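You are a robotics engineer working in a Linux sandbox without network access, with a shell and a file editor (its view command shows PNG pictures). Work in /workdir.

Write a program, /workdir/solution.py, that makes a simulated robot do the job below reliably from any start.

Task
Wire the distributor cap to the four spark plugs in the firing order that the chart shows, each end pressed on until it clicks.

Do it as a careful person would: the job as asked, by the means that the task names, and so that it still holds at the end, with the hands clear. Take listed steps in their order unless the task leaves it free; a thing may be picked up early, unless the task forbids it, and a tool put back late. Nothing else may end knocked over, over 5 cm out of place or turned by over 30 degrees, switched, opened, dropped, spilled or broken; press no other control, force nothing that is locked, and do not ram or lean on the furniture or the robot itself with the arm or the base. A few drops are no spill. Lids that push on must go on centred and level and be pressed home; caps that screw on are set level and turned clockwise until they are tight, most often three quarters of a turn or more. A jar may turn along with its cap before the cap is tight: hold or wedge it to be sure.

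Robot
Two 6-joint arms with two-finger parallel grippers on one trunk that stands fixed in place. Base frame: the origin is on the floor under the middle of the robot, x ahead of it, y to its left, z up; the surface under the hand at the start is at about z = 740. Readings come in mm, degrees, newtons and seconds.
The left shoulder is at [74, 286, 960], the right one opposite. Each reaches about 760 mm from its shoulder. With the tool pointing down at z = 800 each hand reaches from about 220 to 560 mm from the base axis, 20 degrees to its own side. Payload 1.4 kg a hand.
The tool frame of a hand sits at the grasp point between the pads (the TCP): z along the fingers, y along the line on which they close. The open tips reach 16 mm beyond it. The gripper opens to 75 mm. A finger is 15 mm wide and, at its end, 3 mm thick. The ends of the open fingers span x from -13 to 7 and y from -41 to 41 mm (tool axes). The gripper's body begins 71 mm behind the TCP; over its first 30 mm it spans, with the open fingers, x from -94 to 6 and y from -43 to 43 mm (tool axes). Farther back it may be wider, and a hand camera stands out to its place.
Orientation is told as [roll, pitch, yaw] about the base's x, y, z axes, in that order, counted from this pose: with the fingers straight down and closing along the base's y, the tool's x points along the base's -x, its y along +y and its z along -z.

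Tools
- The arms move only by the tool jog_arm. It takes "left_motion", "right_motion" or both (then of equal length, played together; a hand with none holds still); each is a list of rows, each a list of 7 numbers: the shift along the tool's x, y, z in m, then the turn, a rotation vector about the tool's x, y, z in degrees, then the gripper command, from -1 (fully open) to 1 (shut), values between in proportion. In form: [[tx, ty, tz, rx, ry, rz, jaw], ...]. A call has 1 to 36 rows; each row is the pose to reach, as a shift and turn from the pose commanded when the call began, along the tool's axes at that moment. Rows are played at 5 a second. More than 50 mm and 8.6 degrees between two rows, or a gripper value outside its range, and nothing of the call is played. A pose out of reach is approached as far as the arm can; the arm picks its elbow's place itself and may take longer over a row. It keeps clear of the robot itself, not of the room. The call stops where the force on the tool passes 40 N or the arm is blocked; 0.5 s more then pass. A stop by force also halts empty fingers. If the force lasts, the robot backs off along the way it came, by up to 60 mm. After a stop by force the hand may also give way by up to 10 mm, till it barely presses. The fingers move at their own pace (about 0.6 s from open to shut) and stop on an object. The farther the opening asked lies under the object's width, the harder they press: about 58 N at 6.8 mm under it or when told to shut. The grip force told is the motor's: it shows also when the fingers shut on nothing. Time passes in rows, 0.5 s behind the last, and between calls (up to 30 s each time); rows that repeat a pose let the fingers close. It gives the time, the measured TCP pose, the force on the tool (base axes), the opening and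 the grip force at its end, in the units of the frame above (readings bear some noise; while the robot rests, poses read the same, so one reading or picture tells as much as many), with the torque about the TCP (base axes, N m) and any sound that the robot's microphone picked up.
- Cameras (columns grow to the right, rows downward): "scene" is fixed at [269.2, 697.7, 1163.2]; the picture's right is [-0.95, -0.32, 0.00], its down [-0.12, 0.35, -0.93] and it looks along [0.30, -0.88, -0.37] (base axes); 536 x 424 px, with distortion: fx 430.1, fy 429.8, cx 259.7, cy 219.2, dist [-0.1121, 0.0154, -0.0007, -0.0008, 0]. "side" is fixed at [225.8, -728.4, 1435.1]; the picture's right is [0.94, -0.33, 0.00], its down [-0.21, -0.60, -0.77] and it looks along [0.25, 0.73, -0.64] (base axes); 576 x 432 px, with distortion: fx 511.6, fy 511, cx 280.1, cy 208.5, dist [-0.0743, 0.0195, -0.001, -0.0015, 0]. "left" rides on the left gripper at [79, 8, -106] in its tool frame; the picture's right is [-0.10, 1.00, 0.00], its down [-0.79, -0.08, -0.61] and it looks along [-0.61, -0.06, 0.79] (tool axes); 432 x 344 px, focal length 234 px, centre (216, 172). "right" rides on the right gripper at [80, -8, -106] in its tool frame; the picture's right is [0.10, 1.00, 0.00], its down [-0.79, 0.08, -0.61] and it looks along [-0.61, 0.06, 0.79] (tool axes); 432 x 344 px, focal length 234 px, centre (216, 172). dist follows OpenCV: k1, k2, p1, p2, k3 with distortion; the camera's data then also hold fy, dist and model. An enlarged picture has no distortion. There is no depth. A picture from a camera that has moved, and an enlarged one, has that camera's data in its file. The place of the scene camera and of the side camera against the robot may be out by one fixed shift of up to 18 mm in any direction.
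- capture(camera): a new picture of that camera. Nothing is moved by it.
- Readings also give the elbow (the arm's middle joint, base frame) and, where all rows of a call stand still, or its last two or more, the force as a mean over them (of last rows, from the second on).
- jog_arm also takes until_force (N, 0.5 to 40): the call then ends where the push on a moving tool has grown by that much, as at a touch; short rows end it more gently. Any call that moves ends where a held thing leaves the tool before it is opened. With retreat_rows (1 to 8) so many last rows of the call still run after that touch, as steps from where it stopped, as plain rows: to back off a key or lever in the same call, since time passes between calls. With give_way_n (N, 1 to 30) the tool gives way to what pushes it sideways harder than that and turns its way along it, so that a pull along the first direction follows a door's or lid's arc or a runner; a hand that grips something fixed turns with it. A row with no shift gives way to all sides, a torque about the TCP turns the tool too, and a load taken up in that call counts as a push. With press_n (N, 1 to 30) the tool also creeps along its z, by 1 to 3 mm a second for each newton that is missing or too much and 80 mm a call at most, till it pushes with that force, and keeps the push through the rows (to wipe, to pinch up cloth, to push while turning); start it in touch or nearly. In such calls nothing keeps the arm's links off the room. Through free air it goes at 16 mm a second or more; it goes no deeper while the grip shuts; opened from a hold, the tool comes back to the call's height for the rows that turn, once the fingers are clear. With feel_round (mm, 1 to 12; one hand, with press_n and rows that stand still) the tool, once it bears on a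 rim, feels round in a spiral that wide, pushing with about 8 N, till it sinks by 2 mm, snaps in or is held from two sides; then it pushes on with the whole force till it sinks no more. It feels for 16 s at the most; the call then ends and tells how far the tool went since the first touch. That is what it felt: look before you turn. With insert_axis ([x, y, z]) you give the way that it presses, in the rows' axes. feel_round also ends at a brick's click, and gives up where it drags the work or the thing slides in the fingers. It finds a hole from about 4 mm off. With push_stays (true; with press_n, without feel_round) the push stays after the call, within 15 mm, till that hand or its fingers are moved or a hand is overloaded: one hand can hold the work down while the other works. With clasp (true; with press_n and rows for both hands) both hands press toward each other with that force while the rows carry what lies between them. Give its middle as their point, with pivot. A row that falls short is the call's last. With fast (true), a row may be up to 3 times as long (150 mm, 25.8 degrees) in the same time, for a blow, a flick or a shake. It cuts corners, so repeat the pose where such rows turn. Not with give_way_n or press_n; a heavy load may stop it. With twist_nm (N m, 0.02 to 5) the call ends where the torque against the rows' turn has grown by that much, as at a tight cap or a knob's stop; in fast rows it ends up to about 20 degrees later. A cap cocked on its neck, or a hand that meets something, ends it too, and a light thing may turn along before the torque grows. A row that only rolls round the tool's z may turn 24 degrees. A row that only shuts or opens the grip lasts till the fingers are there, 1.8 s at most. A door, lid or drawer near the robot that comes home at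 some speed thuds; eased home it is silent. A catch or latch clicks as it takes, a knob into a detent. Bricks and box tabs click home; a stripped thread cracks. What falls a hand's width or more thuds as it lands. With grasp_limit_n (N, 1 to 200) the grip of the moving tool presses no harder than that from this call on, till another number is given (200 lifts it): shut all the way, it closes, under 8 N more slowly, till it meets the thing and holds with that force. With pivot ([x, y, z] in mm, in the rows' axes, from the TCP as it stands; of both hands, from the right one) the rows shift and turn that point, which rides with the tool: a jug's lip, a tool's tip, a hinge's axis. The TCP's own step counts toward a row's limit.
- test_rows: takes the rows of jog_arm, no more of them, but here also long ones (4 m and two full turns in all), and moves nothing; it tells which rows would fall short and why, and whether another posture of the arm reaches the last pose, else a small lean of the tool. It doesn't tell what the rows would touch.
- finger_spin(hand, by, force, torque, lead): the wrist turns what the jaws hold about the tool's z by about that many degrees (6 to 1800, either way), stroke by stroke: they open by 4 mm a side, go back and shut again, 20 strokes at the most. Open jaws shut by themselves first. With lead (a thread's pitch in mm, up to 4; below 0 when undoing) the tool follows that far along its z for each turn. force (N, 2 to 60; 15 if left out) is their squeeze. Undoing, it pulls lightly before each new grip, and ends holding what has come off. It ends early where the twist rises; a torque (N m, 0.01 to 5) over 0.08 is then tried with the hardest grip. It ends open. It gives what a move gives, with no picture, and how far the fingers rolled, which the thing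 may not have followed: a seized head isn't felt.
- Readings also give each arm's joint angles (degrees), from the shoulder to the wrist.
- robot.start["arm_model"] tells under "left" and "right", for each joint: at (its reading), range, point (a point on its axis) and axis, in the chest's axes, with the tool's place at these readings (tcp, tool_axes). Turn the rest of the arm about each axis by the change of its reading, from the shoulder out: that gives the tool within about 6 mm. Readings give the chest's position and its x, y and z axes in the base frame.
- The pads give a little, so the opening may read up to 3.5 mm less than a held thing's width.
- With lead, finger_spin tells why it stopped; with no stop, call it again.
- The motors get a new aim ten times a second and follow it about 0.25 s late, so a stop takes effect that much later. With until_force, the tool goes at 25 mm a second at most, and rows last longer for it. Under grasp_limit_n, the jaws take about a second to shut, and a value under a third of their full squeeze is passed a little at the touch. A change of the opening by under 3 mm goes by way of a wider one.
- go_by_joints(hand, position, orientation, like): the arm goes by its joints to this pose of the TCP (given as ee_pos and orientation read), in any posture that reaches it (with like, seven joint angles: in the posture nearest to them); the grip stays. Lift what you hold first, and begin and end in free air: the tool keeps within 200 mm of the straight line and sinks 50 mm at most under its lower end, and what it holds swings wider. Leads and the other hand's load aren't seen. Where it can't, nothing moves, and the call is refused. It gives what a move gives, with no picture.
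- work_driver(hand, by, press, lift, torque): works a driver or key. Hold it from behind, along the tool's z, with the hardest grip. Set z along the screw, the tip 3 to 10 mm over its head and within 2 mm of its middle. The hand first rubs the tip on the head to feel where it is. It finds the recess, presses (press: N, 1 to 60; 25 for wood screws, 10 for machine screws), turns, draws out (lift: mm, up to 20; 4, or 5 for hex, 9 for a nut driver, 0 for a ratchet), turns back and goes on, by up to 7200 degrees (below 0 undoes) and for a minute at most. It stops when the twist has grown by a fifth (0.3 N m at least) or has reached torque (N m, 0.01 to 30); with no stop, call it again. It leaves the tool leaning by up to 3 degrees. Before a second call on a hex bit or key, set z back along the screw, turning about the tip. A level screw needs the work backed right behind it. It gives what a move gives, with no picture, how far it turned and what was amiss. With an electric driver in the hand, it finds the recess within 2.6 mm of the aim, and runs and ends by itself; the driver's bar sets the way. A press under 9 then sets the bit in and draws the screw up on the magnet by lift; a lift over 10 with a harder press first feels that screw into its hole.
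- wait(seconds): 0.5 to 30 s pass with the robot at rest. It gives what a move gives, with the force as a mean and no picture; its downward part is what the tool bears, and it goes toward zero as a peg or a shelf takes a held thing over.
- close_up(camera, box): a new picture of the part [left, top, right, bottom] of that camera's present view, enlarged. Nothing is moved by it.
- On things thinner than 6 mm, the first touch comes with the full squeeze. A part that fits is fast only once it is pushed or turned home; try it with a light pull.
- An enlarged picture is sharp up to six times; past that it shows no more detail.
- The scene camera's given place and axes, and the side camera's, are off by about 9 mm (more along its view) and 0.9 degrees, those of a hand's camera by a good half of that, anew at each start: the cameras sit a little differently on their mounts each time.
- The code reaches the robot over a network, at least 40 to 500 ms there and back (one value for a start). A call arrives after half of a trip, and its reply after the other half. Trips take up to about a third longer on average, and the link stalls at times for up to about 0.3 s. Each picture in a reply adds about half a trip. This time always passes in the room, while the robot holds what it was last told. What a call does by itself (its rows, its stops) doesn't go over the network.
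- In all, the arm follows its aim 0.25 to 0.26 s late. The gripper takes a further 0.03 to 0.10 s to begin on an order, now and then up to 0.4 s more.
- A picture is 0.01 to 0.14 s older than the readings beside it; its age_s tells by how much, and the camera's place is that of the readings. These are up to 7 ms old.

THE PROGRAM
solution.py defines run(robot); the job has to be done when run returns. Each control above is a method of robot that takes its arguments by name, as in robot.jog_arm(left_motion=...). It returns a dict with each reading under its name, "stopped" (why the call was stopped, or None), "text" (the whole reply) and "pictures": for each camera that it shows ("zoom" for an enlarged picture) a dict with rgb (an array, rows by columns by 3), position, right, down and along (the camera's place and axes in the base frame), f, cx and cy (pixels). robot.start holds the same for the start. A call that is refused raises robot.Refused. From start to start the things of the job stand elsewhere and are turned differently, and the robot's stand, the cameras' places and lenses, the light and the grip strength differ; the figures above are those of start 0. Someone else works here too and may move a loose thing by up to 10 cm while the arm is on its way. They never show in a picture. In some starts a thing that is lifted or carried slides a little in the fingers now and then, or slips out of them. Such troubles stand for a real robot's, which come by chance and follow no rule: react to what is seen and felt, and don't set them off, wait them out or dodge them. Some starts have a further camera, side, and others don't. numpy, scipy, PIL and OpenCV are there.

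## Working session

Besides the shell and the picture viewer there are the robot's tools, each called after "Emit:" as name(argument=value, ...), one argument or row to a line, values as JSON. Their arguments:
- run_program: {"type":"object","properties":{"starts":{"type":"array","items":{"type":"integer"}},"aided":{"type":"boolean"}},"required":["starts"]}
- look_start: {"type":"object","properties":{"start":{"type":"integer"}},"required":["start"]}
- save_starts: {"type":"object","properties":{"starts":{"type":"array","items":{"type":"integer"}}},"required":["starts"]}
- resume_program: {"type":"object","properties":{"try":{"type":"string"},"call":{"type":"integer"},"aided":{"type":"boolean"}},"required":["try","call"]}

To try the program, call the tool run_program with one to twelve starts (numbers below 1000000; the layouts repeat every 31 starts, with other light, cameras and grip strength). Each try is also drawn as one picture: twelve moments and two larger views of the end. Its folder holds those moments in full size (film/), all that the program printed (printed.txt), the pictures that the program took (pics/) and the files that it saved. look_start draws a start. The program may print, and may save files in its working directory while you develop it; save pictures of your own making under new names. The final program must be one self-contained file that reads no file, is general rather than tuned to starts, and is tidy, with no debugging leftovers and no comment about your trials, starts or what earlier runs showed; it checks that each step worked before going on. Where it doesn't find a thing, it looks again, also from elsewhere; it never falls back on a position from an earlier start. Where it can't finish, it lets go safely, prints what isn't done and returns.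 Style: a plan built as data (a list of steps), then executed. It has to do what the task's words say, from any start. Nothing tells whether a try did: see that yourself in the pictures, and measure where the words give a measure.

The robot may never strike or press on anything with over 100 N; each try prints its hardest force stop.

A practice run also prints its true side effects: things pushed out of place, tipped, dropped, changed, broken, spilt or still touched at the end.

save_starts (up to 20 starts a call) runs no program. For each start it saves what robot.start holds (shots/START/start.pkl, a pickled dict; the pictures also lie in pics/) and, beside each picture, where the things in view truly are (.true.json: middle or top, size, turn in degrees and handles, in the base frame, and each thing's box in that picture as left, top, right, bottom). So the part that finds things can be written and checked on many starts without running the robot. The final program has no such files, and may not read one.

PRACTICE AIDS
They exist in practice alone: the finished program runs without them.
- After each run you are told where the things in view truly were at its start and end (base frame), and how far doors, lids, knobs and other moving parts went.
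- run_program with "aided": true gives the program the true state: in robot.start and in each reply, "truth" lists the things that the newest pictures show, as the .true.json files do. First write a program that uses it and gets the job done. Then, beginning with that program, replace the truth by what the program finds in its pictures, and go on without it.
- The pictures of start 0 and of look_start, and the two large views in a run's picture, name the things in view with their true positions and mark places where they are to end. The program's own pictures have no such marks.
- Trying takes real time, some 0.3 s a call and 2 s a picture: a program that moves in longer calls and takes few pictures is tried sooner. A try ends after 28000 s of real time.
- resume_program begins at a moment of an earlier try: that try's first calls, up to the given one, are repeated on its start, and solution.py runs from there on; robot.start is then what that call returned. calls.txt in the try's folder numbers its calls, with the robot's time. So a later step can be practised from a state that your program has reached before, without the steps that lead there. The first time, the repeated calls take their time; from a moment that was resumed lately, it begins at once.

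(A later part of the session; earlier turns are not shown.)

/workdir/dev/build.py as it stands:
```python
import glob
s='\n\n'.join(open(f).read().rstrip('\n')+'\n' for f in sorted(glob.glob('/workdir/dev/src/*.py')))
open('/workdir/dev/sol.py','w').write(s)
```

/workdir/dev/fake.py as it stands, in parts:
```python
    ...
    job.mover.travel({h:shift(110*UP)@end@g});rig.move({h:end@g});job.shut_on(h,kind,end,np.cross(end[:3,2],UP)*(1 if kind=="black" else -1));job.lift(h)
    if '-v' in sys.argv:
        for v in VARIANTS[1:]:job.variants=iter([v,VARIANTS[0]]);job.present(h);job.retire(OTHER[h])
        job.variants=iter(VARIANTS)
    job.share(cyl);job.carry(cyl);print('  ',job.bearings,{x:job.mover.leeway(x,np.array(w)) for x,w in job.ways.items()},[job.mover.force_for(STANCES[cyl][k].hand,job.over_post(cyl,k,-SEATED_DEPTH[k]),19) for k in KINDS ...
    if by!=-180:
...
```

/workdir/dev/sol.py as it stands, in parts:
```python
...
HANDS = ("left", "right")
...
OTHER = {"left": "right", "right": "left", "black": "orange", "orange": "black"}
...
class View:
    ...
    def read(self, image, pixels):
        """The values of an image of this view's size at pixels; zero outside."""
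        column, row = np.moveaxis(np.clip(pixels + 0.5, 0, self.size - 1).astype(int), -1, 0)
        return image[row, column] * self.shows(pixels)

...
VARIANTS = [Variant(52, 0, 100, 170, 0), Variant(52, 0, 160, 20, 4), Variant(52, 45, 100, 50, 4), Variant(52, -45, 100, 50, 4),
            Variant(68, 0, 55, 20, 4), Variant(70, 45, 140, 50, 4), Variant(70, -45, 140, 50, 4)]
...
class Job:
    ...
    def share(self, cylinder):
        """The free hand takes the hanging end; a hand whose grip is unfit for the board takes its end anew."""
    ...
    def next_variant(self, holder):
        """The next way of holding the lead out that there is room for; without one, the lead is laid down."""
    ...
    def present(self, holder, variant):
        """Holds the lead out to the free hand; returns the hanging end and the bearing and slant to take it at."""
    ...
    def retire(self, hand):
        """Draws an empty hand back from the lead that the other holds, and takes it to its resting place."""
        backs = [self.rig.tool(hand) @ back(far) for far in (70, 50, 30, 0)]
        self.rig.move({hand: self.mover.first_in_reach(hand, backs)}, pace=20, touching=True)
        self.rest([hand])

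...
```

```bash
cd /workdir && export OMP_NUM_THREADS=1 && python3 - <<'E'
s=open('dev/fake.py').read()
a=s.index("    if '-v' in sys.argv:");b=s.index("    job.share(cyl)")
s=s[:a]+"""    job.variants={x:list(VARIANTS) for x in HANDS}
    if '-v' in sys.argv:
        job.variants[h].pop(0)
        try:
            while len(job.variants[h]):v=job.next_variant(h);print('   ',v);job.present(h,v);job.retire(OTHER[h])
        except Trouble as e:print(e);continue
        job.variants[h]=list(VARIANTS)
"""+s[b:]
open('dev/fake.py','w').write(s)
E
python3 dev/build.py; time timeout 560 python3 dev/fake.py 2>&1 | tail -120
```

```text
[] left orange 554 -61
  grip 0.0
  min [-197.  253.  268.   52.  -69.  127.   74.] 0.06 0.6
  min [-197.  253.  268.   52.  -69.  127.   74.] 0.06 0.6
  min [-197.  253.  268.   52.  -69.  127.   74.] 0.06 0.5
   {'orange': np.int64(-26), 'black': np.int64(68)} {'right': array([33.7, 33.7, 33.7]), 'left': array([64.7, 44.6, 44.6])} [(array([  0.,   0., -19.]), np.float64(251.35914822922518)), (array([  0.,  -0., -19.]), np.float64(81.33034037441892))]
[] left orange 440 -60
  grip 0.0
  min [-194.  256.  275.   52.  -60.  127.   74.] 0.06 0.6
  min [-194.  256.  275.   52.  -60.  127.   74.] 0.06 0.6
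  min [-194.  256.  275.   52.  -60.  127.   74.] 0.06 0.4
   {'orange': np.int64(-70), 'black': np.int64(68)} {'right': array([37.4, 36.6, 36.6]), 'left': array([51.5, 28.6, 28.6])} [(array([  0.,   0., -19.]), np.float64(153.64769343752477)), (array([  0.,  -0., -19.]), np.float64(61.09326360996239))]
[] left orange 495 -180
  grip 0.0
  min [-194.  274.  277.   52.  -61.  127.   75.] 0.06 0.6
  min [-194.  274.  277.   52.  -61.  127.   75.] 0.06 0.6
  min [-194.  274.  277.   52.  -61.  127.   75.] 0.06 0.4
   {'orange': np.int64(-26), 'black': np.int64(68)} {'right': array([19.6, 19.6, 19.6]), 'left': array([56.9, 56.9, 56.9])} [(array([  0.,   0., -19.]), np.float64(208.87082221270404)), (array([  0.,  -0., -19.]), np.float64(42.97773204213756))]
[] right black 554 -61
  grip 0.0
  min [-196.  -42.  255.   52.   88. -129.   69.] 0.25 0.6
  min [-196.  -42.  255.   52.   88. -129.   69.] 0.25 0.6
  min [-196.  -42.  255.   52.   88. -129.   69.] 0.25 0.4
   {'black': np.int64(68), 'orange': np.int64(-26)} {'right': array([41.7, 41.7, 41.7]), 'left': array([56.2, 38.3, 38.3])} [(array([  0.,   0., -19.]), np.float64(272.7360935705043)), (array([  0.,  -0., -19.]), np.float64(72.56694757328306))]
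[] right black 440 -60
  grip 0.0
  min [-192.  -60.  283.   52.   67. -129.   69.] 0.28 0.6
  min [-192.  -60.  283.   52.   67. -129.   69.] 0.28 0.6
  min [-192.  -61.  283.   52.   67. -128.   69.] 0.28 0.4
   {'black': np.int64(68), 'orange': np.int64(-70)} {'right': array([45.3, 45.3, 45.3]), 'left': array([43.5, 22.2, 22.2])} [(array([  0.,   0., -19.]), np.float64(163.40976055936136)), (array([  0.,  -0., -19.]), np.float64(50.013394198762796))]
[] right black 495 -180
  grip 0.0
  min [-195.   24.  271.   52.   82. -132.   69.] 0.2 0.6
  min [-195.   24.  271.   52.   82. -132.   69.] 0.2 0.6
  min [-195.   24.  271.   52.   82. -132.   69.] 0.2 0.4
   {'black': np.int64(68), 'orange': np.int64(-38)} {'right': array([31.2, 31.2, 31.2]), 'left': array([66.8, 50. , 50. ])} [(array([  0.,   0., -19.]), np.float64(231.32858826414696)), (array([  0.,  -0., -19.]), np.float64(35.33198843247713))]
[1] right orange 554 -61
  grip 0.0
  min [-222.  -14.  291.   48.   45.  -78.   73.] 0.14 0.6
  min [-222.  -14.  291.   48.   45.  -78.   73.] 0.14 0.7
  min [-220.  -14.  291.   49.   45.  -78.   73.] 0.13 0.4
   {'orange': np.int64(20), 'black': np.int64(-72)} {'left': array([39. , 39. , 43.5]), 'right': array([50.7, 28. , 35.2])} [(array([  0.,  -0., -19.]), np.float64(259.9787779940011)), (array([  0.,   0., -19.]), np.float64(71.39309560432162))]
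[1] right orange 440 -60
  grip 0.0
  min [-194.   88.  295.   43.   24.  -81.   73.] 0.27 0.6
  min [-194.   88.  295.   43.   24.  -81.   73.] 0.27 0.6
  min [-193.   88.  294.   44.   24.  -79.   73.] 0.26 0.5
   {'orange': np.int64(74), 'black': np.int64(-72)} {'left': array([44.8, 44.8, 50.6]), 'right': array([44.8, 18.2, 24.9])} [(array([  0.,  -0., -19.]), np.float64(159.77492907405875)), (array([  0.,   0., -19.]), np.float64(73.87800425560634))]
[1] right orange 495 -180
  grip 0.0
  min [-193.   79.  292.   50.   35.  -78.   73.] 0.08 0.6
  min [-193.   79.  292.   50.   35.  -78.   73.] 0.08 0.6
  min [-192.   79.  293.   50.   36.  -79.   73.] 0.08 0.5
   {'orange': np.int64(52), 'black': np.int64(-72)} {'left': array([53.6, 54. , 58.3]), 'right': array([40.3, 18.8, 24.1])} [(array([  0.,  -0., -19.]), np.float64(206.576104304414)), (array([  0.,   0., -19.]), np.float64(76.6893951261428))]
[1, 3] left black 554 -61
  grip 0.0
  min [-193.  266.  276.   52.  -52.   80.   68.] 0.1 0.6
  min [-193.  266.  276.   52.  -52.   80.   68.] 0.1 0.7
  min [-193.  266.  276.   52.  -52.   80.   68.] 0.1 0.5
   {'black': np.int64(-68), 'orange': np.int64(20)} {'left': array([11.9, 40.1, 40.1]), 'right': array([39. , 16.1, 23.4])} [(array([  0.,  -0., -19.]), np.float64(310.662771194246)), (array([  0.,   0., -19.]), np.float64(70.5190875718111))]
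[1, 3] left black 440 -60
  grip 0.0
  min [-190.  345.  279.   50.  -27.   78.   68.] 0.15 0.6
  min [-190.  345.  279.   50.  -27.   78.   68.] 0.15 0.6
  min [-191.  344.  279.   50.  -26.   79.   68.] 0.15 0.5
   {'black': np.int64(-86), 'orange': np.int64(72)} {'left': array([39.5, 39.5, 39.5]), 'right': array([30.7, 13. , 18.6])} [(array([  0.,  -0., -19.]), np.float64(245.53691309298063)), (array([  0.,   0., -19.]), np.float64(70.34812072058199))]
[1, 3] left black 495 -180
  grip 0.0
  min [-191.  295.  281.   52.  -40.   80.   68.] 0.12 0.6
  min [-191.  295.  281.   52.  -40.   80.   68.] 0.12 0.6
  min [-191.  295.  281.   52.  -40.   80.   68.] 0.12 0.5
   {'black': np.int64(-62), 'orange': np.int64(44)} {'left': array([11.5, 39.1, 39.1]), 'right': array([30.6, 14.5, 18.1])} [(array([  0.,  -0., -19.]), np.float64(242.20773079189064)), (array([  0.,   0., -19.]), np.float64(60.238993683370126))]
[1, 3, 4] right black 554 -61
  grip 0.0
  min [-254.   88.  276.   47.   74. -134.   68.] 0.52 0.7
  min [-254.   88.  276.   47.   74. -134.   68.] 0.52 0.6
  min [-247.   87.  274.   47.   74. -134.   69.] 0.48 0.5
   {'black': np.int64(76), 'orange': np.int64(-22)} {'right': array([12.8, 33.3, 34.7]), 'left': array([54.6, 43.2, 49.1])} [(array([  0.,   0., -19.]), np.float64(335.1840247989843)), (array([  0.,  -0., -19.]), np.float64(69.92532817015686))]
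[1, 3, 4] right black 440 -60
  grip 0.0
  min [-201.  131.  262.   49.   50. -129.   69.] 0.42 0.6
  min [-201.  131.  262.   49.   50. -129.   69.] 0.42 0.6
  min [-201.  133.  260.   49.   50. -129.   69.] 0.42 0.5
   {'black': np.int64(86), 'orange': np.int64(-48)} {'right': array([29. , 29. , 30.3]), 'left': array([38.7,  2.1, 27.6])} [(array([  0.,   0., -19.]), np.float64(252.46311303811387)), (array([  9.4,  -3.4, -19. ]), np.float64(9.176309082500985))]
[1, 3, 4] right black 495 -180
  grip 0.0
  min [-196.  107.  275.   52.   71. -129.   69.] 0.27 0.6
  min [-196.  107.  275.   52.   71. -129.   69.] 0.27 0.6
  min [-196.  107.  275.   52.   71. -130.   69.] 0.27 0.5
   {'black': np.int64(76), 'orange': np.int64(-36)} {'right': array([15. , 26.9, 27.6]), 'left': array([56.5, 29. , 60.6])} [(array([  0.,   0., -19.]), np.float64(291.2669049287013)), (array([  0.,  -0., -19.]), np.float64(34.91065651611888))]
[1, 3, 4] left orange 554 -61
  grip 0.0
  min [-196.  305.  258.   52.  -81.  127.   75.] 0.08 0.6
  min [-196.  305.  258.   52.  -81.  127.   75.] 0.08 0.6
  min [-196.  305.  258.   52.  -81.  127.   75.] 0.08 0.5
   {'orange': np.int64(-22), 'black': np.int64(84)} {'right': array([16.8, 16.8, 18.2]), 'left': array([57.7, 49.4, 55.5])} [(array([  0.,   0., -19.]), np.float64(339.61427640986693)), (array([  0.,  -0., -19.]), np.float64(83.54008049013278))]
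[1, 3, 4] left orange 440 -60
  grip 0.0
  min [-189.  389.  252.   50.  -55.  117.   77.] 0.2 0.6
  min [-189.  389.  252.   50.  -55.  117.   77.] 0.2 0.6
  min [-190.  391.  253.   50.  -56.  119.   77.] 0.18 0.5
   {'orange': np.int64(-48), 'black': np.int64(86)} {'right': array([14.5, 14.5, 16.5]), 'left': array([40.9, 17.1, 33.8])} [(array([  0.,   0., -19.]), np.float64(239.8478216875488)), (array([  5.6,  -2.1, -19. ]), np.float64(17.00524945441044))]
[1, 3, 4] left orange 495 -180
  grip 0.0
  min [-200.  327.  274.   52.  -72.  125.   75.] 0.07 0.6
  min [-200.  327.  274.   52.  -72.  125.   75.] 0.07 0.6
  min [-199.  326.  275.   52.  -72.  126.   75.] 0.07 0.5
   {'orange': np.int64(-22), 'black': np.int64(78)} {'right': array([13.3, 13.3, 14. ]), 'left': array([45.3, 30.5, 50.3])} [(array([  0.,   0., -19.]), np.float64(280.37396708499494)), (array([  0.,  -0., -19.]), np.float64(40.43178328539854))]
real	1m17.016s
user	1m13.316s
sys	0m2.036s
```

```bash
cd /workdir && export OMP_NUM_THREADS=1 && time timeout 200 python3 dev/fake.py -v 2>&1 | head -60
```

```text
[] left orange 554 -61
  grip 0.0
  min [-191.  315.  290.   47.  -54.  160.   78.] 0.15 0.6
    Variant(tilt=52, roll=0, angle=160, leniency=20, extra_slant=4)
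  min [-191.  315.  290.   47.  -54.  160.   78.] 0.15 0.6
  min [-191.  314.  288.   47.  -54.  160.   77.] 0.15 0.4
  min [-195.  271.  282.   58.  -75.  121.   82.] 0.39 0.6
    Variant(tilt=52, roll=45, angle=100, leniency=50, extra_slant=4)
  min [-195.  271.  282.   58.  -75.  121.   82.] 0.39 0.6
  min [-195.  271.  282.   58.  -75.  121.   82.] 0.39 0.4
  min [-206.  174.  280.   48.  -17.   97.   78.] 0.16 0.6
    Variant(tilt=52, roll=-45, angle=100, leniency=50, extra_slant=4)
  min [-206.  174.  280.   48.  -17.   97.   78.] 0.16 0.6
  min [-207.  174.  281.   48.  -17.   98.   78.] 0.16 0.4
  min [-210.  326.  201.   72.  -39.   72.   83.] 1.35 0.6
    Variant(tilt=68, roll=0, angle=55, leniency=20, extra_slant=4)
  min [-210.  326.  201.   72.  -39.   72.   83.] 1.35 0.6
  min [-211.  324.  200.   73.  -40.   67.   84.] 1.2 0.4
  min [-187.  352.  310.   66.  -98.  137.   79.] 0.14 0.6
    Variant(tilt=70, roll=45, angle=140, leniency=50, extra_slant=4)
  min [-187.  352.  310.   66.  -98.  137.   79.] 0.14 0.6
  min [-187.  352.  310.   66.  -98.  137.   79.] 0.14 0.4
  min [-255.  155.  241.   53.  -28.  118.   75.] 0.92 0.6
    Variant(tilt=70, roll=-45, angle=140, leniency=50, extra_slant=4)
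  min [-255.  155.  241.   53.  -28.  118.   75.] 0.92 0.6
  min [-257.  153.  247.   53.  -29.  120.   77.] 0.85 0.4
  min [-197.  253.  268.   52.  -69.  127.   74.] 0.06 0.5
  min [-197.  253.  268.   52.  -69.  127.   74.] 0.06 0.6
  min [-197.  253.  268.   52.  -69.  127.   74.] 0.06 0.4
   {'orange': np.int64(-26), 'black': np.int64(68)} {'right': array([33.7, 33.7, 33.7]), 'left': array([64.7, 44.6, 44.6])} [(array([  0.,   0., -19.]), np.float64(251.35914822922553)), (array([  0.,  -0., -19.]), np.float64(81.33034037441892))]
[] left orange 440 -60
  grip 0.0
  min [-184.  336.  278.   47.  -53.  159.   76.] 0.18 0.5
    Variant(tilt=52, roll=0, angle=160, leniency=20, extra_slant=4)
  min [-184.  336.  278.   47.  -53.  159.   76.] 0.18 0.5
  min [-184.  336.  277.   47.  -51.  159.   76.] 0.18 0.4
  min [-194.  305.  284.   56.  -55.  123.   82.] 0.4 0.6
    Variant(tilt=52, roll=45, angle=100, leniency=50, extra_slant=4)
  min [-194.  305.  284.   56.  -55.  123.   82.] 0.4 0.6
  min [-193.  306.  284.   56.  -55.  123.   82.] 0.4 0.4
  min [-198.  185.  286.   51.  -21.   98.   78.] 0.11 0.5
    Variant(tilt=52, roll=-45, angle=100, leniency=50, extra_slant=4)
  min [-198.  185.  286.   51.  -21.   98.   78.] 0.11 0.5
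  min [-200.  185.  286.   51.  -21.   98.   78.] 0.11 0.4
  min [-190.  255.  211.   73.  -10.   71.   82.] 1.26 0.5
    Variant(tilt=68, roll=0, angle=55, leniency=20, extra_slant=4)
  min [-190.  255.  211.   73.  -10.   71.   82.] 1.26 0.5
  min [-192.  256.  207.   75.  -10.   66.   84.] 1.1 0.4
  min [-191.  385.  315.   66.  -66.  138.   79.] 0.19 0.6
    Variant(tilt=70, roll=45, angle=140, leniency=50, extra_slant=4)
  min [-191.  385.  315.   66.  -66.  138.   79.] 0.19 0.6
  min [-192.  385.  314.   66.  -66.  137.   79.] 0.19 0.5
  min [-241.  171.  261.   59.  -26.  111.   76.] 0.73 0.6
    Variant(tilt=70, roll=-45, angle=140, leniency=50, extra_slant=4)
  min [-241.  171.  261.   59.  -26.  111.   76.] 0.73 0.6
  min [-241.  171.  262.   60.  -27.  114.   75.] 0.69 0.4
  min [-194.  256.  275.   52.  -60.  127.   74.] 0.06 0.6
  min [-194.  256.  275.   52.  -60.  127.   74.] 0.06 0.6
  min [-194.  256.  275.   52.  -60.  127.   74.] 0.06 0.4
   {'orange': np.int64(-70), 'black': np.int64(68)} {'right': array([37.4, 36.6, 36.6]), 'left': array([51.5, 28.6, 28.6])} [(array([  0.,   0., -19.]), np.float64(153.64769343752377)), (array([  0.,  -0., -19.]), np.float64(61.09326360996239))]
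real	2m19.299s
user	2m15.987s
sys	0m2.216s
```

Emit:
run_program(
  starts=[1,6,10,11,12,13,17,18,22,23,28,29],
  aided=true,
)

```text
start 1: the program ran to its end; ended at 368 s after 286 calls; force stops 0; side effects: none; picture: runs/023_start1/film.png
truly, at the start (base frame, mm): ignition lead middle [536.0, 225.0, 745.0]; black lead end middle [433.0, 232.0, 748.0], turned -80.0 degrees; orange lead end middle [442.0, 185.0, 749.0], turned -80.0 degrees; ignition lead middle [353.0, 98.0, 745.0]; black lead end middle [251.0, 87.0, 748.0], turned -73.0 degrees; orange lead end middle [266.0, 41.0, 749.0], turned -73.0 degrees; ignition lead middle [369.0, -231.0, 745.0]; black lead end middle [270.0, -201.0, 748.0], turned -93.0 degrees; orange lead end middle [268.0, -249.0, 749.0], turned -93.0 degrees; ignition lead middle [428.0, -385.0, 745.0]; black lead end middle [357.0, -310.0, 748.0], turned -123.0 degrees; orange lead end middle [331.0, -351.0, 749.0], turned -123.0 degrees
truly, at the end (base frame, mm): ignition lead middle [407.0, -35.0, 941.0]; black lead end middle [478.0, -88.0, 883.0], turned -173.0 degrees; orange lead end middle [368.0, 12.0, 824.0], turned -137.0 degrees; ignition lead middle [441.0, -114.0, 935.0]; black lead end middle [524.0, -43.0, 883.0], turned 178.0 degrees; orange lead end middle [367.0, -143.0, 824.0], turned -109.0 degrees; ignition lead middle [416.0, -77.0, 943.0]; black lead end middle [479.0, -42.0, 883.0], turned -114.0 degrees; orange lead end middle [368.0, -90.0, 824.0], turned -41.0 degrees; ignition lead middle [434.0, -63.0, 942.0]; black lead end middle [524.0, -88.0, 883.0], turned 1.0 degrees; orange lead end middle [369.0, -40.0, 824.0], turned 22.0 degrees
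enter 1 black: the black end did not find its post
All four leads are on.

start 6: the program ran to its end; ended at 449 s after 307 calls; force stops 0; side effects: none; picture: runs/023_start6/film.png
truly, at the start (base frame, mm): ignition lead middle [545.0, 181.0, 745.0]; black lead end middle [444.0, 160.0, 748.0], turned -64.0 degrees; orange lead end middle [465.0, 117.0, 749.0], turned -65.0 degrees; ignition lead middle [359.0, -12.0, 745.0]; black lead end middle [273.0, 27.0, 748.0], turned -114.0 degrees; orange lead end middle [253.0, -17.0, 749.0], turned -114.0 degrees; ignition lead middle [526.0, -379.0, 745.0]; black lead end middle [433.0, -343.0, 748.0], turned -99.0 degrees; orange lead end middle [427.0, -367.0, 749.0], turned -110.0 degrees; ignition lead middle [370.0, -432.0, 745.0]; black lead end middle [266.0, -436.0, 749.0], turned -75.0 degrees; orange lead end middle [281.0, -482.0, 749.0], turned -75.0 degrees
truly, at the end (base frame, mm): ignition lead middle [437.0, -172.0, 943.0]; orange lead end middle [369.0, -141.0, 824.0], turned -139.0 degrees; ignition lead middle [418.0, -128.0, 944.0]; black lead end middle [478.0, -188.0, 883.0], turned -163.0 degrees; orange lead end middle [368.0, -88.0, 824.0], turned 179.0 degrees; ignition lead middle [424.0, -186.0, 942.0]; black lead end middle [479.0, -142.0, 883.0], turned -100.0 degrees; orange lead end middle [368.0, -191.0, 824.0], turned -42.0 degrees; ignition lead middle [445.0, -205.0, 938.0]; black lead end middle [524.0, -142.0, 883.0], turned -107.0 degrees; orange lead end middle [368.0, -242.0, 824.0], turned -42.0 degrees
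line_up 1 orange: the orange end sits badly in the left hand
pick_up 2: the orange end is no longer where it was seen
pick_up 2: joint 4 at its end (1 is at the shoulder)
pick_up 2: joint 4 at its end (1 is at the shoulder)
All four leads are on.

start 10: the program ran to its end; ended at 366 s after 253 calls; force stops 0; side effects: none; picture: runs/023_start10/film.png
truly, at the start (base frame, mm): ignition lead middle [555.0, 240.0, 745.0]; black lead end middle [455.0, 267.0, 748.0], turned -92.0 degrees; orange lead end middle [454.0, 219.0, 749.0], turned -92.0 degrees; ignition lead middle [484.0, 173.0, 745.0]; black lead end middle [381.0, 148.0, 748.0], turned -56.0 degrees; orange lead end middle [408.0, 108.0, 749.0], turned -57.0 degrees; ignition lead middle [390.0, -203.0, 751.0]; black lead end middle [319.0, -124.0, 749.0], turned -115.0 degrees; orange lead end middle [299.0, -169.0, 749.0], turned -115.0 degrees; ignition lead middle [547.0, -346.0, 745.0]; black lead end middle [449.0, -315.0, 748.0], turned -94.0 degrees; orange lead end middle [446.0, -363.0, 749.0], turned -94.0 degrees
truly, at the end (base frame, mm): ignition lead middle [483.0, -64.0, 943.0]; black lead end middle [575.0, -88.0, 883.0], turned -142.0 degrees; orange lead end middle [417.0, -39.0, 824.0], turned -114.0 degrees; ignition lead middle [451.0, -65.0, 924.0]; black lead end middle [529.0, -88.0, 883.0], turned -163.0 degrees; orange lead end middle [418.0, 11.0, 824.0], turned -116.0 degrees; ignition lead middle [459.0, -92.0, 938.0]; black lead end middle [528.0, -42.0, 883.0], turned -90.0 degrees; orange lead end middle [417.0, -91.0, 824.0], turned -64.0 degrees; ignition lead middle [490.0, -104.0, 939.0]; black lead end middle [574.0, -43.0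, 883.0], turned -112.0 degrees; orange lead end middle [417.0, -143.0, 824.0], turned -81.0 degrees
All four leads are on.

start 11: the program ran to its end; ended at 454 s after 274 calls; force stops 0; side effects: none; picture: runs/023_start11/film.png
truly, at the start (base frame, mm): ignition lead middle [298.0, 167.0, 745.0]; black lead end middle [209.0, 218.0, 748.0], turned -106.0 degrees; orange lead end middle [195.0, 172.0, 749.0], turned -107.0 degrees; ignition lead middle [416.0, 100.0, 746.0]; black lead end middle [332.0, 153.0, 749.0], turned -114.0 degrees; orange lead end middle [312.0, 109.0, 749.0], turned -115.0 degrees; ignition lead middle [348.0, -234.0, 745.0]; black lead end middle [244.0, -225.0, 749.0], turned -82.0 degrees; orange lead end middle [254.0, -272.0, 749.0], turned -82.0 degrees; ignition lead middle [446.0, -379.0, 745.0]; black lead end middle [372.0, -307.0, 748.0], turned -121.0 degrees; orange lead end middle [348.0, -348.0, 749.0], turned -121.0 degrees
truly, at the end (base frame, mm): ignition lead middle [393.0, -114.0, 936.0]; black lead end middle [474.0, -42.0, 883.0], turned -174.0 degrees; orange lead end middle [317.0, -143.0, 824.0], turned -80.0 degrees; ignition lead middle [363.0, -27.0, 944.0]; black lead end middle [428.0, -87.0, 883.0], turned -167.0 degrees; orange lead end middle [318.0, 13.0, 824.0], turned -163.0 degrees; ignition lead middle [372.0, -86.0, 942.0]; black lead end middle [428.0, -43.0, 884.0], turned -90.0 degrees; orange lead end middle [318.0, -91.0, 824.0], turned -18.0 degrees; ignition lead middle [392.0, -55.0, 941.0]; black lead end middle [474.0, -88.0, 883.0], turned -3.0 degrees; orange lead end middle [319.0, -39.0, 825.0], turned 13.0 degrees
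pick_up 4: stopped in row 1 (left hand): the held thing left the tool; the commanded pose is now the measured one
pick_up 4: the black end is no longer where it was seen
rest: joint 4 at its end (1 is at the shoulder)
All four leads are on.

start 12: the program ran to its end; ended at 583 s after 388 calls; force stops 0; side effects: none; picture: runs/023_start12/film.png
truly, at the start (base frame, mm): ignition lead middle [430.0, 209.0, 745.0]; black lead end middle [328.0, 222.0, 748.0], turned -84.0 degrees; orange lead end middle [333.0, 175.0, 749.0], turned -84.0 degrees; ignition lead middle [416.0, 107.0, 745.0]; black lead end middle [316.0, 95.0, 748.0], turned -70.0 degrees; orange lead end middle [323.0, 69.0, 749.0], turned -80.0 degrees; ignition lead middle [395.0, -168.0, 775.0]; black lead end middle [307.0, -130.0, 749.0], turned -67.0 degrees; orange lead end middle [325.0, -174.0, 749.0], turned -68.0 degrees; ignition lead middle [576.0, -367.0, 745.0]; black lead end middle [476.0, -341.0, 748.0], turned -91.0 degrees; orange lead end middle [476.0, -388.0, 749.0], turned -91.0 degrees
truly, at the end (base frame, mm): ignition lead middle [455.0, -36.0, 940.0]; black lead end middle [528.0, -87.0, 883.0], turned -164.0 degrees; orange lead end middle [418.0, 12.0, 824.0], turned -116.0 degrees; ignition lead middle [455.0, -72.0, 944.0]; black lead end middle [529.0, -42.0, 883.0], turned -160.0 degrees; orange lead end middle [417.0, -91.0, 824.0], turned -128.0 degrees; ignition lead middle [510.0, -130.0, 907.0]; black lead end middle [575.0, -43.0, 883.0], turned -69.0 degrees; orange lead end middle [418.0, -142.0, 824.0], turned -38.0 degrees; ignition lead middle [481.0, -61.0, 940.0]; black lead end middle [574.0, -88.0, 883.0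], turned 1.0 degrees; orange lead end middle [418.0, -39.0, 824.0], turned 41.0 degrees
enter 3 black: the black end did not find its post
share 4: the black end is not seen well from close by
share 4: the hanging black end was not seen
share 4: the orange end is not seen well from close by
share 4: the orange end is not seen well from close by
All four leads are on.

start 13: the program ran to its end; ended at 504 s after 294 calls; force stops 0; side effects: none; picture: runs/023_start13/film.png
truly, at the start (base frame, mm): ignition lead middle [436.0, 295.0, 743.0]; black lead end middle [340.0, 257.0, 749.0], turned -54.0 degrees; orange lead end middle [368.0, 218.0, 749.0], turned -55.0 degrees; ignition lead middle [385.0, 63.0, 750.0]; black lead end middle [303.0, 102.0, 749.0], turned -116.0 degrees; orange lead end middle [281.0, 59.0, 749.0], turned -115.0 degrees; ignition lead middle [388.0, -277.0, 745.0]; black lead end middle [305.0, -235.0, 748.0], turned -119.0 degrees; orange lead end middle [282.0, -277.0, 749.0], turned -118.0 degrees; ignition lead middle [516.0, -322.0, 745.0]; black lead end middle [413.0, -315.0, 748.0], turned -80.0 degrees; orange lead end middle [421.0, -362.0, 749.0], turned -81.0 degrees
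truly, at the end (base frame, mm): ignition lead middle [410.0, -55.0, 930.0]; black lead end middle [479.0, -88.0, 883.0], turned -169.0 degrees; orange lead end middle [369.0, 11.0, 824.0], turned -130.0 degrees; ignition lead middle [433.0, -56.0, 942.0]; black lead end middle [523.0, -88.0, 883.0], turned -139.0 degrees; orange lead end middle [366.0, -39.0, 825.0], turned -176.0 degrees; ignition lead middle [419.0, -58.0, 935.0]; black lead end middle [479.0, -42.0, 883.0], turned -49.0 degrees; orange lead end middle [369.0, -91.0, 824.0], turned -38.0 degrees; ignition lead middle [441.0, -104.0, 938.0]; black lead end middle [524.0, -42.0, 883.0], turned -104.0 degrees; orange lead end middle [368.0, -143.0, 824.0], turned -37.0 degrees
share 3: the left hand does not hold the black end
share 3: the hanging black end did not come between the fingers
All four leads are on.

start 17: the program ran to its end; ended at 461 s after 313 calls; force stops 0; side effects: none; picture: runs/023_start17/film.png
truly, at the start (base frame, mm): ignition lead middle [484.0, 244.0, 745.0]; black lead end middle [381.0, 244.0, 748.0], turned -77.0 degrees; orange lead end middle [393.0, 198.0, 749.0], turned -77.0 degrees; ignition lead middle [600.0, 158.0, 745.0]; black lead end middle [497.0, 168.0, 748.0], turned -82.0 degrees; orange lead end middle [504.0, 121.0, 749.0], turned -82.0 degrees; ignition lead middle [417.0, -185.0, 758.0]; black lead end middle [316.0, -162.0, 749.0], turned -62.0 degrees; orange lead end middle [339.0, -204.0, 749.0], turned -62.0 degrees; ignition lead middle [475.0, -365.0, 745.0]; black lead end middle [380.0, -325.0, 748.0], turned -99.0 degrees; orange lead end middle [372.0, -372.0, 749.0], turned -100.0 degrees
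truly, at the end (base frame, mm): ignition lead middle [456.0, -33.0, 942.0]; black lead end middle [527.0, -87.0, 883.0], turned -173.0 degrees; orange lead end middle [418.0, 12.0, 824.0], turned -118.0 degrees; ignition lead middle [484.0, -107.0, 938.0]; black lead end middle [574.0, -43.0, 883.0], turned -177.0 degrees; orange lead end middle [417.0, -143.0, 824.0], turned -130.0 degrees; ignition lead middle [470.0, -109.0, 926.0]; black lead end middle [529.0, -42.0, 883.0], turned -91.0 degrees; orange lead end middle [418.0, -91.0, 824.0], turned -71.0 degrees; ignition lead middle [485.0, -57.0, 940.0]; black lead end middle [574.0, -88.0, 883.0], turned -6.0 degrees; orange lead end middle [418.0, -39.0, 824.0], turned 34.0 degrees
pick_up 1: stopped in row 8 (left hand): the held thing left the tool; the commanded pose is now the measured one
All four leads are on.

start 18: the program ran to its end; ended at 430 s after 253 calls; force stops 0; side effects: none; picture: runs/023_start18/film.png
truly, at the start (base frame, mm): ignition lead middle [396.0, 200.0, 745.0]; black lead end middle [301.0, 160.0, 748.0], turned -54.0 degrees; orange lead end middle [330.0, 122.0, 749.0], turned -54.0 degrees; ignition lead middle [609.0, 145.0, 745.0]; black lead end middle [507.0, 157.0, 748.0], turned -83.0 degrees; orange lead end middle [513.0, 109.0, 749.0], turned -83.0 degrees; ignition lead middle [426.0, -236.0, 745.0]; black lead end middle [322.0, -222.0, 749.0], turned -85.0 degrees; orange lead end middle [330.0, -269.0, 749.0], turned -85.0 degrees; ignition lead middle [416.0, -307.0, 745.0]; black lead end middle [314.0, -325.0, 748.0], turned -66.0 degrees; orange lead end middle [334.0, -369.0, 749.0], turned -67.0 degrees
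truly, at the end (base frame, mm): ignition lead middle [456.0, -42.0, 941.0]; black lead end middle [529.0, -88.0, 883.0], turned -172.0 degrees; orange lead end middle [418.0, 12.0, 824.0], turned -115.0 degrees; ignition lead middle [486.0, -63.0, 944.0]; black lead end middle [575.0, -88.0, 883.0], turned -152.0 degrees; orange lead end middle [418.0, -39.0, 824.0], turned 153.0 degrees; ignition lead middle [494.0, -106.0, 938.0]; black lead end middle [574.0, -42.0, 883.0], turned -112.0 degrees; orange lead end middle [418.0, -143.0, 824.0], turned -53.0 degrees; ignition lead middle [465.0, -81.0, 944.0]; black lead end middle [529.0, -42.0, 883.0], turned -103.0 degrees; orange lead end middle [417.0, -91.0, 824.0], turned -70.0 degrees
All four leads are on.

start 22: the program ran to its end; ended at 626 s after 495 calls; force stops 0; side effects: none; picture: runs/023_start22/film.png
truly, at the start (base frame, mm): ignition lead middle [449.0, 232.0, 745.0]; black lead end middle [349.0, 255.0, 748.0], turned -89.0 degrees; orange lead end middle [350.0, 207.0, 749.0], turned -89.0 degrees; ignition lead middle [372.0, 156.0, 745.0]; black lead end middle [274.0, 126.0, 748.0], turned -59.0 degrees; orange lead end middle [299.0, 85.0, 749.0], turned -59.0 degrees; ignition lead middle [347.0, -166.0, 783.0]; black lead end middle [279.0, -98.0, 749.0], turned -95.0 degrees; orange lead end middle [275.0, -145.0, 749.0], turned -95.0 degrees; ignition lead middle [408.0, -309.0, 745.0]; black lead end middle [305.0, -319.0, 748.0], turned -71.0 degrees; orange lead end middle [321.0, -364.0, 749.0], turned -71.0 degrees
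truly, at the end (base frame, mm): ignition lead middle [394.0, -58.0, 931.0]; black lead end middle [478.0, -88.0, 883.0], turned -179.0 degrees; orange lead end middle [367.0, 12.0, 824.0], turned -144.0 degrees; ignition lead middle [444.0, -108.0, 939.0]; black lead end middle [524.0, -42.0, 883.0], turned -173.0 degrees; orange lead end middle [368.0, -143.0, 824.0], turned -103.0 degrees; ignition lead middle [345.0, -168.0, 781.0]; black lead end middle [278.0, -98.0, 749.0], turned -95.0 degrees; orange lead end middle [274.0, -145.0, 749.0], turned -95.0 degrees; ignition lead middle [418.0, -84.0, 943.0]; black lead end middle [478.0, -42.0, 883.0], turned -91.0 degrees; orange lead end middle [368.0, -91.0, 824.0], turned -43.0 degrees
enter 1 orange: the orange end did not find its post
pick_up 2: there is no room to grip the orange end
pick_up 2: there is no room to grip the orange end
pick_up 2: there is no room to grip the orange end
pick_up 2: there is no room to grip the black end
pick_up 2: there is no room to grip the orange end
pick_up 2: no loose lead was found within reach
pick_up 2: no loose lead was found within reach
pick_up 2: no loose lead was found within reach
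pick_up 2: no loose lead was found within reach
pick_up 2: no loose lead was found within reach
pick_up 2: no loose lead was found within reach
pick_up 2: no loose lead was found within reach
pick_up 2: no loose lead was found within reach
pick_up 2: no loose lead was found within reach
pick_up 2: no loose lead was found within reach
pick_up 2: no loose lead was found within reach
Not wired: cylinder 2

start 23: the program ran to its end; ended at 536 s after 338 calls; force stops 0; side effects: none; picture: runs/023_start23/film.png
truly, at the start (base frame, mm): ignition lead middle [434.0, 147.0, 745.0]; black lead end middle [333.0, 127.0, 748.0], turned -65.0 degrees; orange lead end middle [354.0, 84.0, 749.0], turned -66.0 degrees; ignition lead middle [377.0, -29.0, 760.0]; black lead end middle [288.0, -26.0, 749.0], turned -92.0 degrees; orange lead end middle [286.0, -74.0, 749.0], turned -91.0 degrees; ignition lead middle [350.0, -377.0, 745.0]; black lead end middle [269.0, -317.0, 748.0], turned -117.0 degrees; orange lead end middle [247.0, -359.0, 749.0], turned -118.0 degrees; ignition lead middle [516.0, -447.0, 745.0]; black lead end middle [415.0, -427.0, 748.0], turned -87.0 degrees; orange lead end middle [417.0, -475.0, 749.0], turned -88.0 degrees
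truly, at the end (base frame, mm): ignition lead middle [402.0, -140.0, 939.0]; black lead end middle [478.0, -188.0, 883.0], turned -172.0 degrees; orange lead end middle [368.0, -88.0, 824.0], turned -117.0 degrees; ignition lead middle [436.0, -170.0, 938.0]; black lead end middle [524.0, -188.0, 883.0], turned 101.0 degrees; orange lead end middle [367.0, -139.0, 824.0], turned 74.0 degrees; ignition lead middle [416.0, -179.0, 942.0]; black lead end middle [479.0, -142.0, 883.0], turned -99.0 degrees; orange lead end middle [368.0, -191.0, 824.0], turned -42.0 degrees; ignition lead middle [441.0, -204.0, 938.0]; black lead end middle [524.0, -142.0, 883.0], turned -123.0 degrees; orange lead end middle [368.0, -243.0, 824.0], turned -43.0 degrees
pick_up 2: stopped in row 1 (right hand): the held thing left the tool; the commanded pose is now the measured one
pick_up 2: there is no room to grip the orange end
share 2: there is no room to take the hanging end
All four leads are on.

start 28: the program ran to its end; ended at 519 s after 339 calls; force stops 0; side effects: none; picture: runs/023_start28/film.png
truly, at the start (base frame, mm): ignition lead middle [528.0, 194.0, 745.0]; black lead end middle [431.0, 228.0, 748.0], turned -96.0 degrees; orange lead end middle [427.0, 180.0, 749.0], turned -96.0 degrees; ignition lead middle [462.0, 133.0, 745.0]; black lead end middle [359.0, 137.0, 748.0], turned -79.0 degrees; orange lead end middle [369.0, 90.0, 749.0], turned -79.0 degrees; ignition lead middle [402.0, -142.0, 777.0]; black lead end middle [308.0, -155.0, 748.0], turned -67.0 degrees; orange lead end middle [326.0, -199.0, 749.0], turned -68.0 degrees; ignition lead middle [461.0, -266.0, 745.0]; black lead end middle [357.0, -267.0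, 748.0], turned -75.0 degrees; orange lead end middle [373.0, -319.0, 749.0], turned -73.0 degrees
truly, at the end (base frame, mm): ignition lead middle [485.0, -57.0, 944.0]; black lead end middle [575.0, -88.0, 883.0], turned -150.0 degrees; orange lead end middle [418.0, -39.0, 824.0], turned 143.0 degrees; ignition lead middle [458.0, -52.0, 934.0]; black lead end middle [529.0, -88.0, 883.0], turned -170.0 degrees; orange lead end middle [419.0, 12.0, 824.0], turned -117.0 degrees; ignition lead middle [477.0, -84.0, 939.0]; black lead end middle [574.0, -43.0, 883.0], turned -91.0 degrees; orange lead end middle [419.0, -142.0, 824.0], turned -130.0 degrees; ignition lead middle [465.0, -84.0, 944.0]; black lead end middle [528.0, -42.0, 883.0], turned -89.0 degrees; orange lead end middle [417.0, -91.0, 824.0], turned -72.0 degrees
share 4: the right hand does not hold the orange end
share 4: the hanging orange end did not come between the fingers
share 4: the right hand does not hold the orange end
line_up 2 orange: the orange end sits badly in the left hand
All four leads are on.

start 29: the program ran to its end; ended at 514 s after 445 calls; force stops 0; side effects: none; picture: runs/023_start29/film.png
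truly, at the start (base frame, mm): ignition lead middle [389.0, 82.0, 745.0]; black lead end middle [303.0, 138.0, 748.0], turned -109.0 degrees; orange lead end middle [287.0, 92.0, 749.0], turned -109.0 degrees; ignition lead middle [374.0, -11.0, 745.0]; black lead end middle [278.0, 15.0, 748.0], turned -98.0 degrees; orange lead end middle [271.0, -32.0, 749.0], turned -98.0 degrees; ignition lead middle [364.0, -298.0, 754.0]; black lead end middle [274.0, -244.0, 749.0], turned -87.0 degrees; orange lead end middle [277.0, -292.0, 749.0], turned -88.0 degrees; ignition lead middle [416.0, -383.0, 745.0]; black lead end middle [313.0, -386.0, 748.0], turned -75.0 degrees; orange lead end middle [326.0, -432.0, 749.0], turned -75.0 degrees
truly, at the end (base frame, mm): ignition lead middle [406.0, -142.0, 941.0]; black lead end middle [479.0, -188.0, 883.0], turned -170.0 degrees; orange lead end middle [367.0, -87.0, 824.0], turned -120.0 degrees; ignition lead middle [445.0, -205.0, 939.0]; black lead end middle [524.0, -142.0, 883.0], turned -172.0 degrees; orange lead end middle [368.0, -243.0, 824.0], turned -101.0 degrees; ignition lead middle [364.0, -298.0, 754.0]; black lead end middle [274.0, -244.0, 749.0], turned -87.0 degrees; orange lead end middle [277.0, -292.0, 749.0], turned -88.0 degrees; ignition lead middle [417.0, -181.0, 944.0]; black lead end middle [478.0, -142.0, 883.0], turned -105.0 degrees; orange lead end middle [367.0, -191.0, 824.0], turned -40.0 degrees
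pick_up 2: no loose lead was found within reach
pick_up 2: no loose lead was found within reach
pick_up 2: no loose lead was found within reach
pick_up 2: no loose lead was found within reach
pick_up 2: no loose lead was found within reach
pick_up 2: no loose lead was found within reach
pick_up 2: no loose lead was found within reach
pick_up 2: there is no room to grip the black end
pick_up 2: no loose lead was found within reach
pick_up 2: no loose lead was found within reach
pick_up 2: no loose lead was found within reach
pick_up 2: no loose lead was found within reach
pick_up 2: no loose lead was found within reach
pick_up 2: no loose lead was found within reach
pick_up 2: no loose lead was found within reach
pick_up 2: no loose lead was found within reach
Not wired: cylinder 2
```

View /workdir/runs/023_start22/film.png

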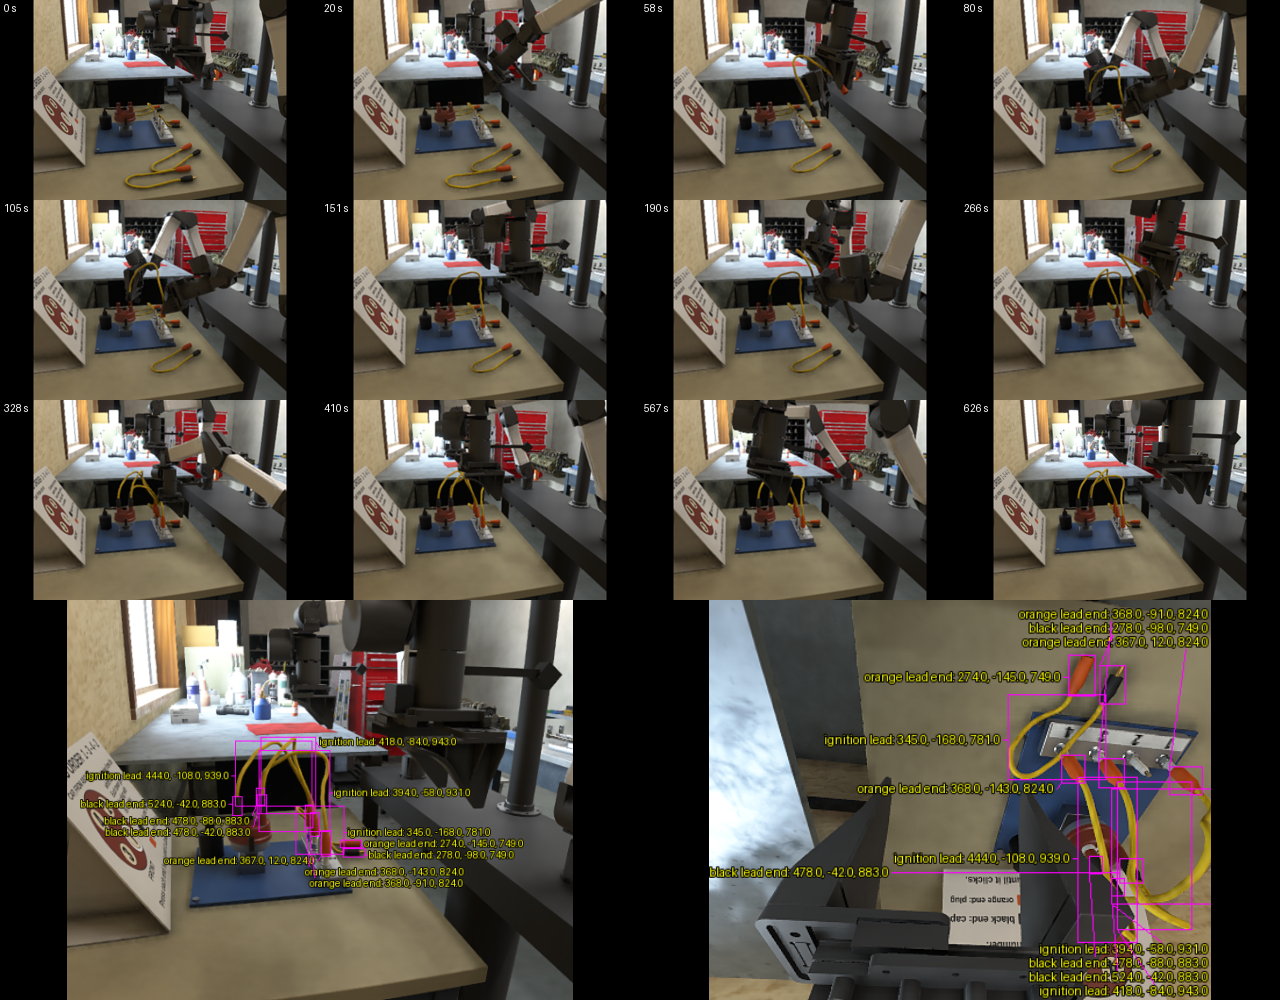

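```bash
cd /workdir; cat dev/st.py; for s in 22 29 6 23; do echo == $s; grep -nE "chose|TROUBLE|board \[|== pick_up" runs/023_start$s/notes.txt | head -40; done
```

```text
import sys,re,glob
# st.py RUNGLOB step-regex line-regex [only-trouble]
for f in sorted(glob.glob(f'/workdir/runs/{sys.argv[1]}/notes.txt')):
    blocks=re.split(r'\n(?=\[\d+\] ==)',open(f).read());out=[]
    for b in blocks:
        L=b.split('\n')
        if not re.search(sys.argv[2],L[0]) or len(L)<2:continue
        if len(sys.argv)>4 and ('TROUBLE' in b)!=(sys.argv[4]=='1'):continue
        out+=[re.sub(r' +',' ',l).replace('[ ','[').replace('. ',' ').replace('.]',']').replace('.0,',',').replace('.0]',']')[:170] for l in L if l==L[0] or re.search(sys.argv[3],l)]
    if out:print('#####',f.split('/')[-2]);print('\n'.join(out))
== 22
11:[19]   board [507.  -71.2 740.7  -1.2]
12:[19] == pick_up (1,) t 23.1
21:[25]   chose left orange [-157.  271.    8.] heading -1 cost 0.0
90:[87] TROUBLE enter (1, 'orange') the orange end did not find its post
92:[92] == pick_up (1,) t 114.8
128:[117] == pick_up (3,) t 146.8
137:[123]   chose right orange [-184.5 -299.5    6.9] heading 18 cost 0.0
201:[172] == pick_up (4,) t 225.7
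211:[178]   chose left black [-232.4  191.9    6.5] heading 29 cost 0.0
267:[224] == pick_up (2,) t 303.1
289:[239]   chose left orange [-233.6  -80.5    6.6] heading -8 cost 28.0
292:[241] TROUBLE pick_up (2,) there is no room to grip the orange end
294:[242] == pick_up (2,) t 328.4
317:[257]   chose left orange [-234.6  -80.     6.5] heading -8 cost 27.6
320:[259] TROUBLE pick_up (2,) there is no room to grip the orange end
322:[260] == pick_up (2,) t 353.4
345:[275]   chose left orange [-234.2  -79.5    7.4] heading -8 cost 27.7
348:[277] TROUBLE pick_up (2,) there is no room to grip the orange end
350:[278] == pick_up (2,) t 378.5
373:[293]   chose right black [-221.2  -33.1    6.8] heading -8 cost 40.6
376:[295] TROUBLE pick_up (2,) there is no room to grip the black end
378:[296] == pick_up (2,) t 403.6
401:[311]   chose left orange [-235.2  -80.     6.6] heading -8 cost 27.5
404:[313] TROUBLE pick_up (2,) there is no room to grip the orange end
406:[314] == pick_up (2,) t 428.3
429:[329] TROUBLE pick_up (2,) no loose lead was found within reach
431:[330] == pick_up (2,) t 449.0
453:[345] TROUBLE pick_up (2,) no loose lead was found within reach
455:[346] == pick_up (2,) t 467.0
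477:[361] TROUBLE pick_up (2,) no loose lead was found within reach
479:[362] == pick_up (2,) t 484.1
501:[377] TROUBLE pick_up (2,) no loose lead was found within reach
503:[378] == pick_up (2,) t 501.3
525:[393] TROUBLE pick_up (2,) no loose lead was found within reach
527:[394] == pick_up (2,) t 518.7
549:[409] TROUBLE pick_up (2,) no loose lead was found within reach
551:[410] == pick_up (2,) t 536.2
573:[425] TROUBLE pick_up (2,) no loose lead was found within reach
575:[426] == pick_up (2,) t 553.9
597:[441] TROUBLE pick_up (2,) no loose lead was found within reach
== 29
11:[19]   board [ 491.4 -158.4  739.4    0.5]
12:[19] == pick_up (1,) t 24.6
21:[25]   chose left orange [-212.4  256.7    9.8] heading -20 cost 0.0
84:[75] == pick_up (3,) t 100.0
93:[81]   chose right orange [-174.5 -274.1    7.1] heading 14 cost 0.0
151:[127] == pick_up (4,) t 178.0
161:[133]   chose left black [-225.4  177.1    6.7] heading -10 cost 1.9
217:[182] == pick_up (2,) t 256.8
239:[197] TROUBLE pick_up (2,) no loose lead was found within reach
241:[198] == pick_up (2,) t 275.8
262:[213] TROUBLE pick_up (2,) no loose lead was found within reach
264:[214] == pick_up (2,) t 290.9
285:[229] TROUBLE pick_up (2,) no loose lead was found within reach
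287:[230] == pick_up (2,) t 305.9
308:[245] TROUBLE pick_up (2,) no loose lead was found within reach
310:[246] == pick_up (2,) t 320.9
331:[261] TROUBLE pick_up (2,) no loose lead was found within reach
333:[262] == pick_up (2,) t 336.1
354:[277] TROUBLE pick_up (2,) no loose lead was found within reach
356:[278] == pick_up (2,) t 351.1
377:[293] TROUBLE pick_up (2,) no loose lead was found within reach
379:[294] == pick_up (2,) t 366.2
400:[309]   chose right black [-225.5  -83.6    8. ] heading -4 cost 39.7
403:[311] TROUBLE pick_up (2,) there is no room to grip the black end
405:[312] == pick_up (2,) t 386.4
427:[327] TROUBLE pick_up (2,) no loose lead was found within reach
429:[328] == pick_up (2,) t 403.7
450:[343] TROUBLE pick_up (2,) no loose lead was found within reach
452:[344] == pick_up (2,) t 419.1
473:[359] TROUBLE pick_up (2,) no loose lead was found within reach
475:[360] == pick_up (2,) t 434.3
496:[375] TROUBLE pick_up (2,) no loose lead was found within reach
498:[376] == pick_up (2,) t 449.9
519:[391] TROUBLE pick_up (2,) no loose lead was found within reach
521:[392] == pick_up (2,) t 464.9
542:[407] TROUBLE pick_up (2,) no loose lead was found within reach
544:[408] == pick_up (2,) t 480.0
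565:[423] TROUBLE pick_up (2,) no loose lead was found within reach
567:[424] == pick_up (2,) t 495.1
588:[439] TROUBLE pick_up (2,) no loose lead was found within reach
== 6
11:[19]   board [ 504.4 -156.2  740.2    1.1]
12:[19] == pick_up (1,) t 25.8
21:[25]   chose left orange [-248.3  152.2    8.2] heading -23 cost 2.5
55:[57] TROUBLE line_up (1, 'orange') the orange end sits badly in the left hand
57:[61] == pick_up (1,) t 85.5
117:[113] == pick_up (3,) t 159.2
127:[119]   chose right orange [ -76.7 -203.9    8.5] heading -19 cost 0.8
197:[171] == pick_up (4,) t 246.4
207:[177]   chose right orange [-222.1 -319.5    6.9] heading 16 cost 3.4
268:[225] == pick_up (2,) t 330.6
278:[231]   chose left orange [-34.4 286.6   7. ] heading 26 cost 0.8
280:[233] TROUBLE pick_up (2,) the orange end is no longer where it was seen
283:[234] == pick_up (2,) t 343.0
285:[235] TROUBLE pick_up (2,) joint 4 at its end (1 is at the shoulder)
288:[236] == pick_up (2,) t 345.0
290:[237] TROUBLE pick_up (2,) joint 4 at its end (1 is at the shoulder)
293:[238] == pick_up (2,) t 347.0
302:[244]   chose left orange [-37.1 285.6   8.4] heading 26 cost 0.8
== 23
11:[19]   board [ 497.7 -156.9  739.6    0.9]
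12:[19] == pick_up (1,) t 25.5
21:[25]   chose left orange [-142.9  250.7    7. ] heading 24 cost 0.0
97:[85] == pick_up (3,) t 122.4
106:[91]   chose right orange [-255.7 -199.8    8.8] heading -28 cost 0.0
164:[137] == pick_up (4,) t 206.4
174:[143]   chose right orange [ -84.5 -311.5   10.8] heading 2 cost 0.8
235:[192] == pick_up (2,) t 295.1
257:[207]   chose right black [-213.   142.3    9.5] heading -2 cost 10.9
265:[217] TROUBLE pick_up (2,) stopped in row 1 (right hand): the held thing left the tool; the commanded pose is now the measured one
267:[219] == pick_up (2,) t 335.7
289:[234]   chose left orange [-220.4  108.     9.3] heading 7 cost 14.1
291:[236] TROUBLE pick_up (2,) there is no room to grip the orange end
293:[237] == pick_up (2,) t 363.4
315:[252]   chose right black [-213.6  139.9    9.5] heading 9 cost 5.0
332:[267] TROUBLE share (2,) there is no room to take the hanging end
334:[270] == pick_up (2,) t 423.6
```

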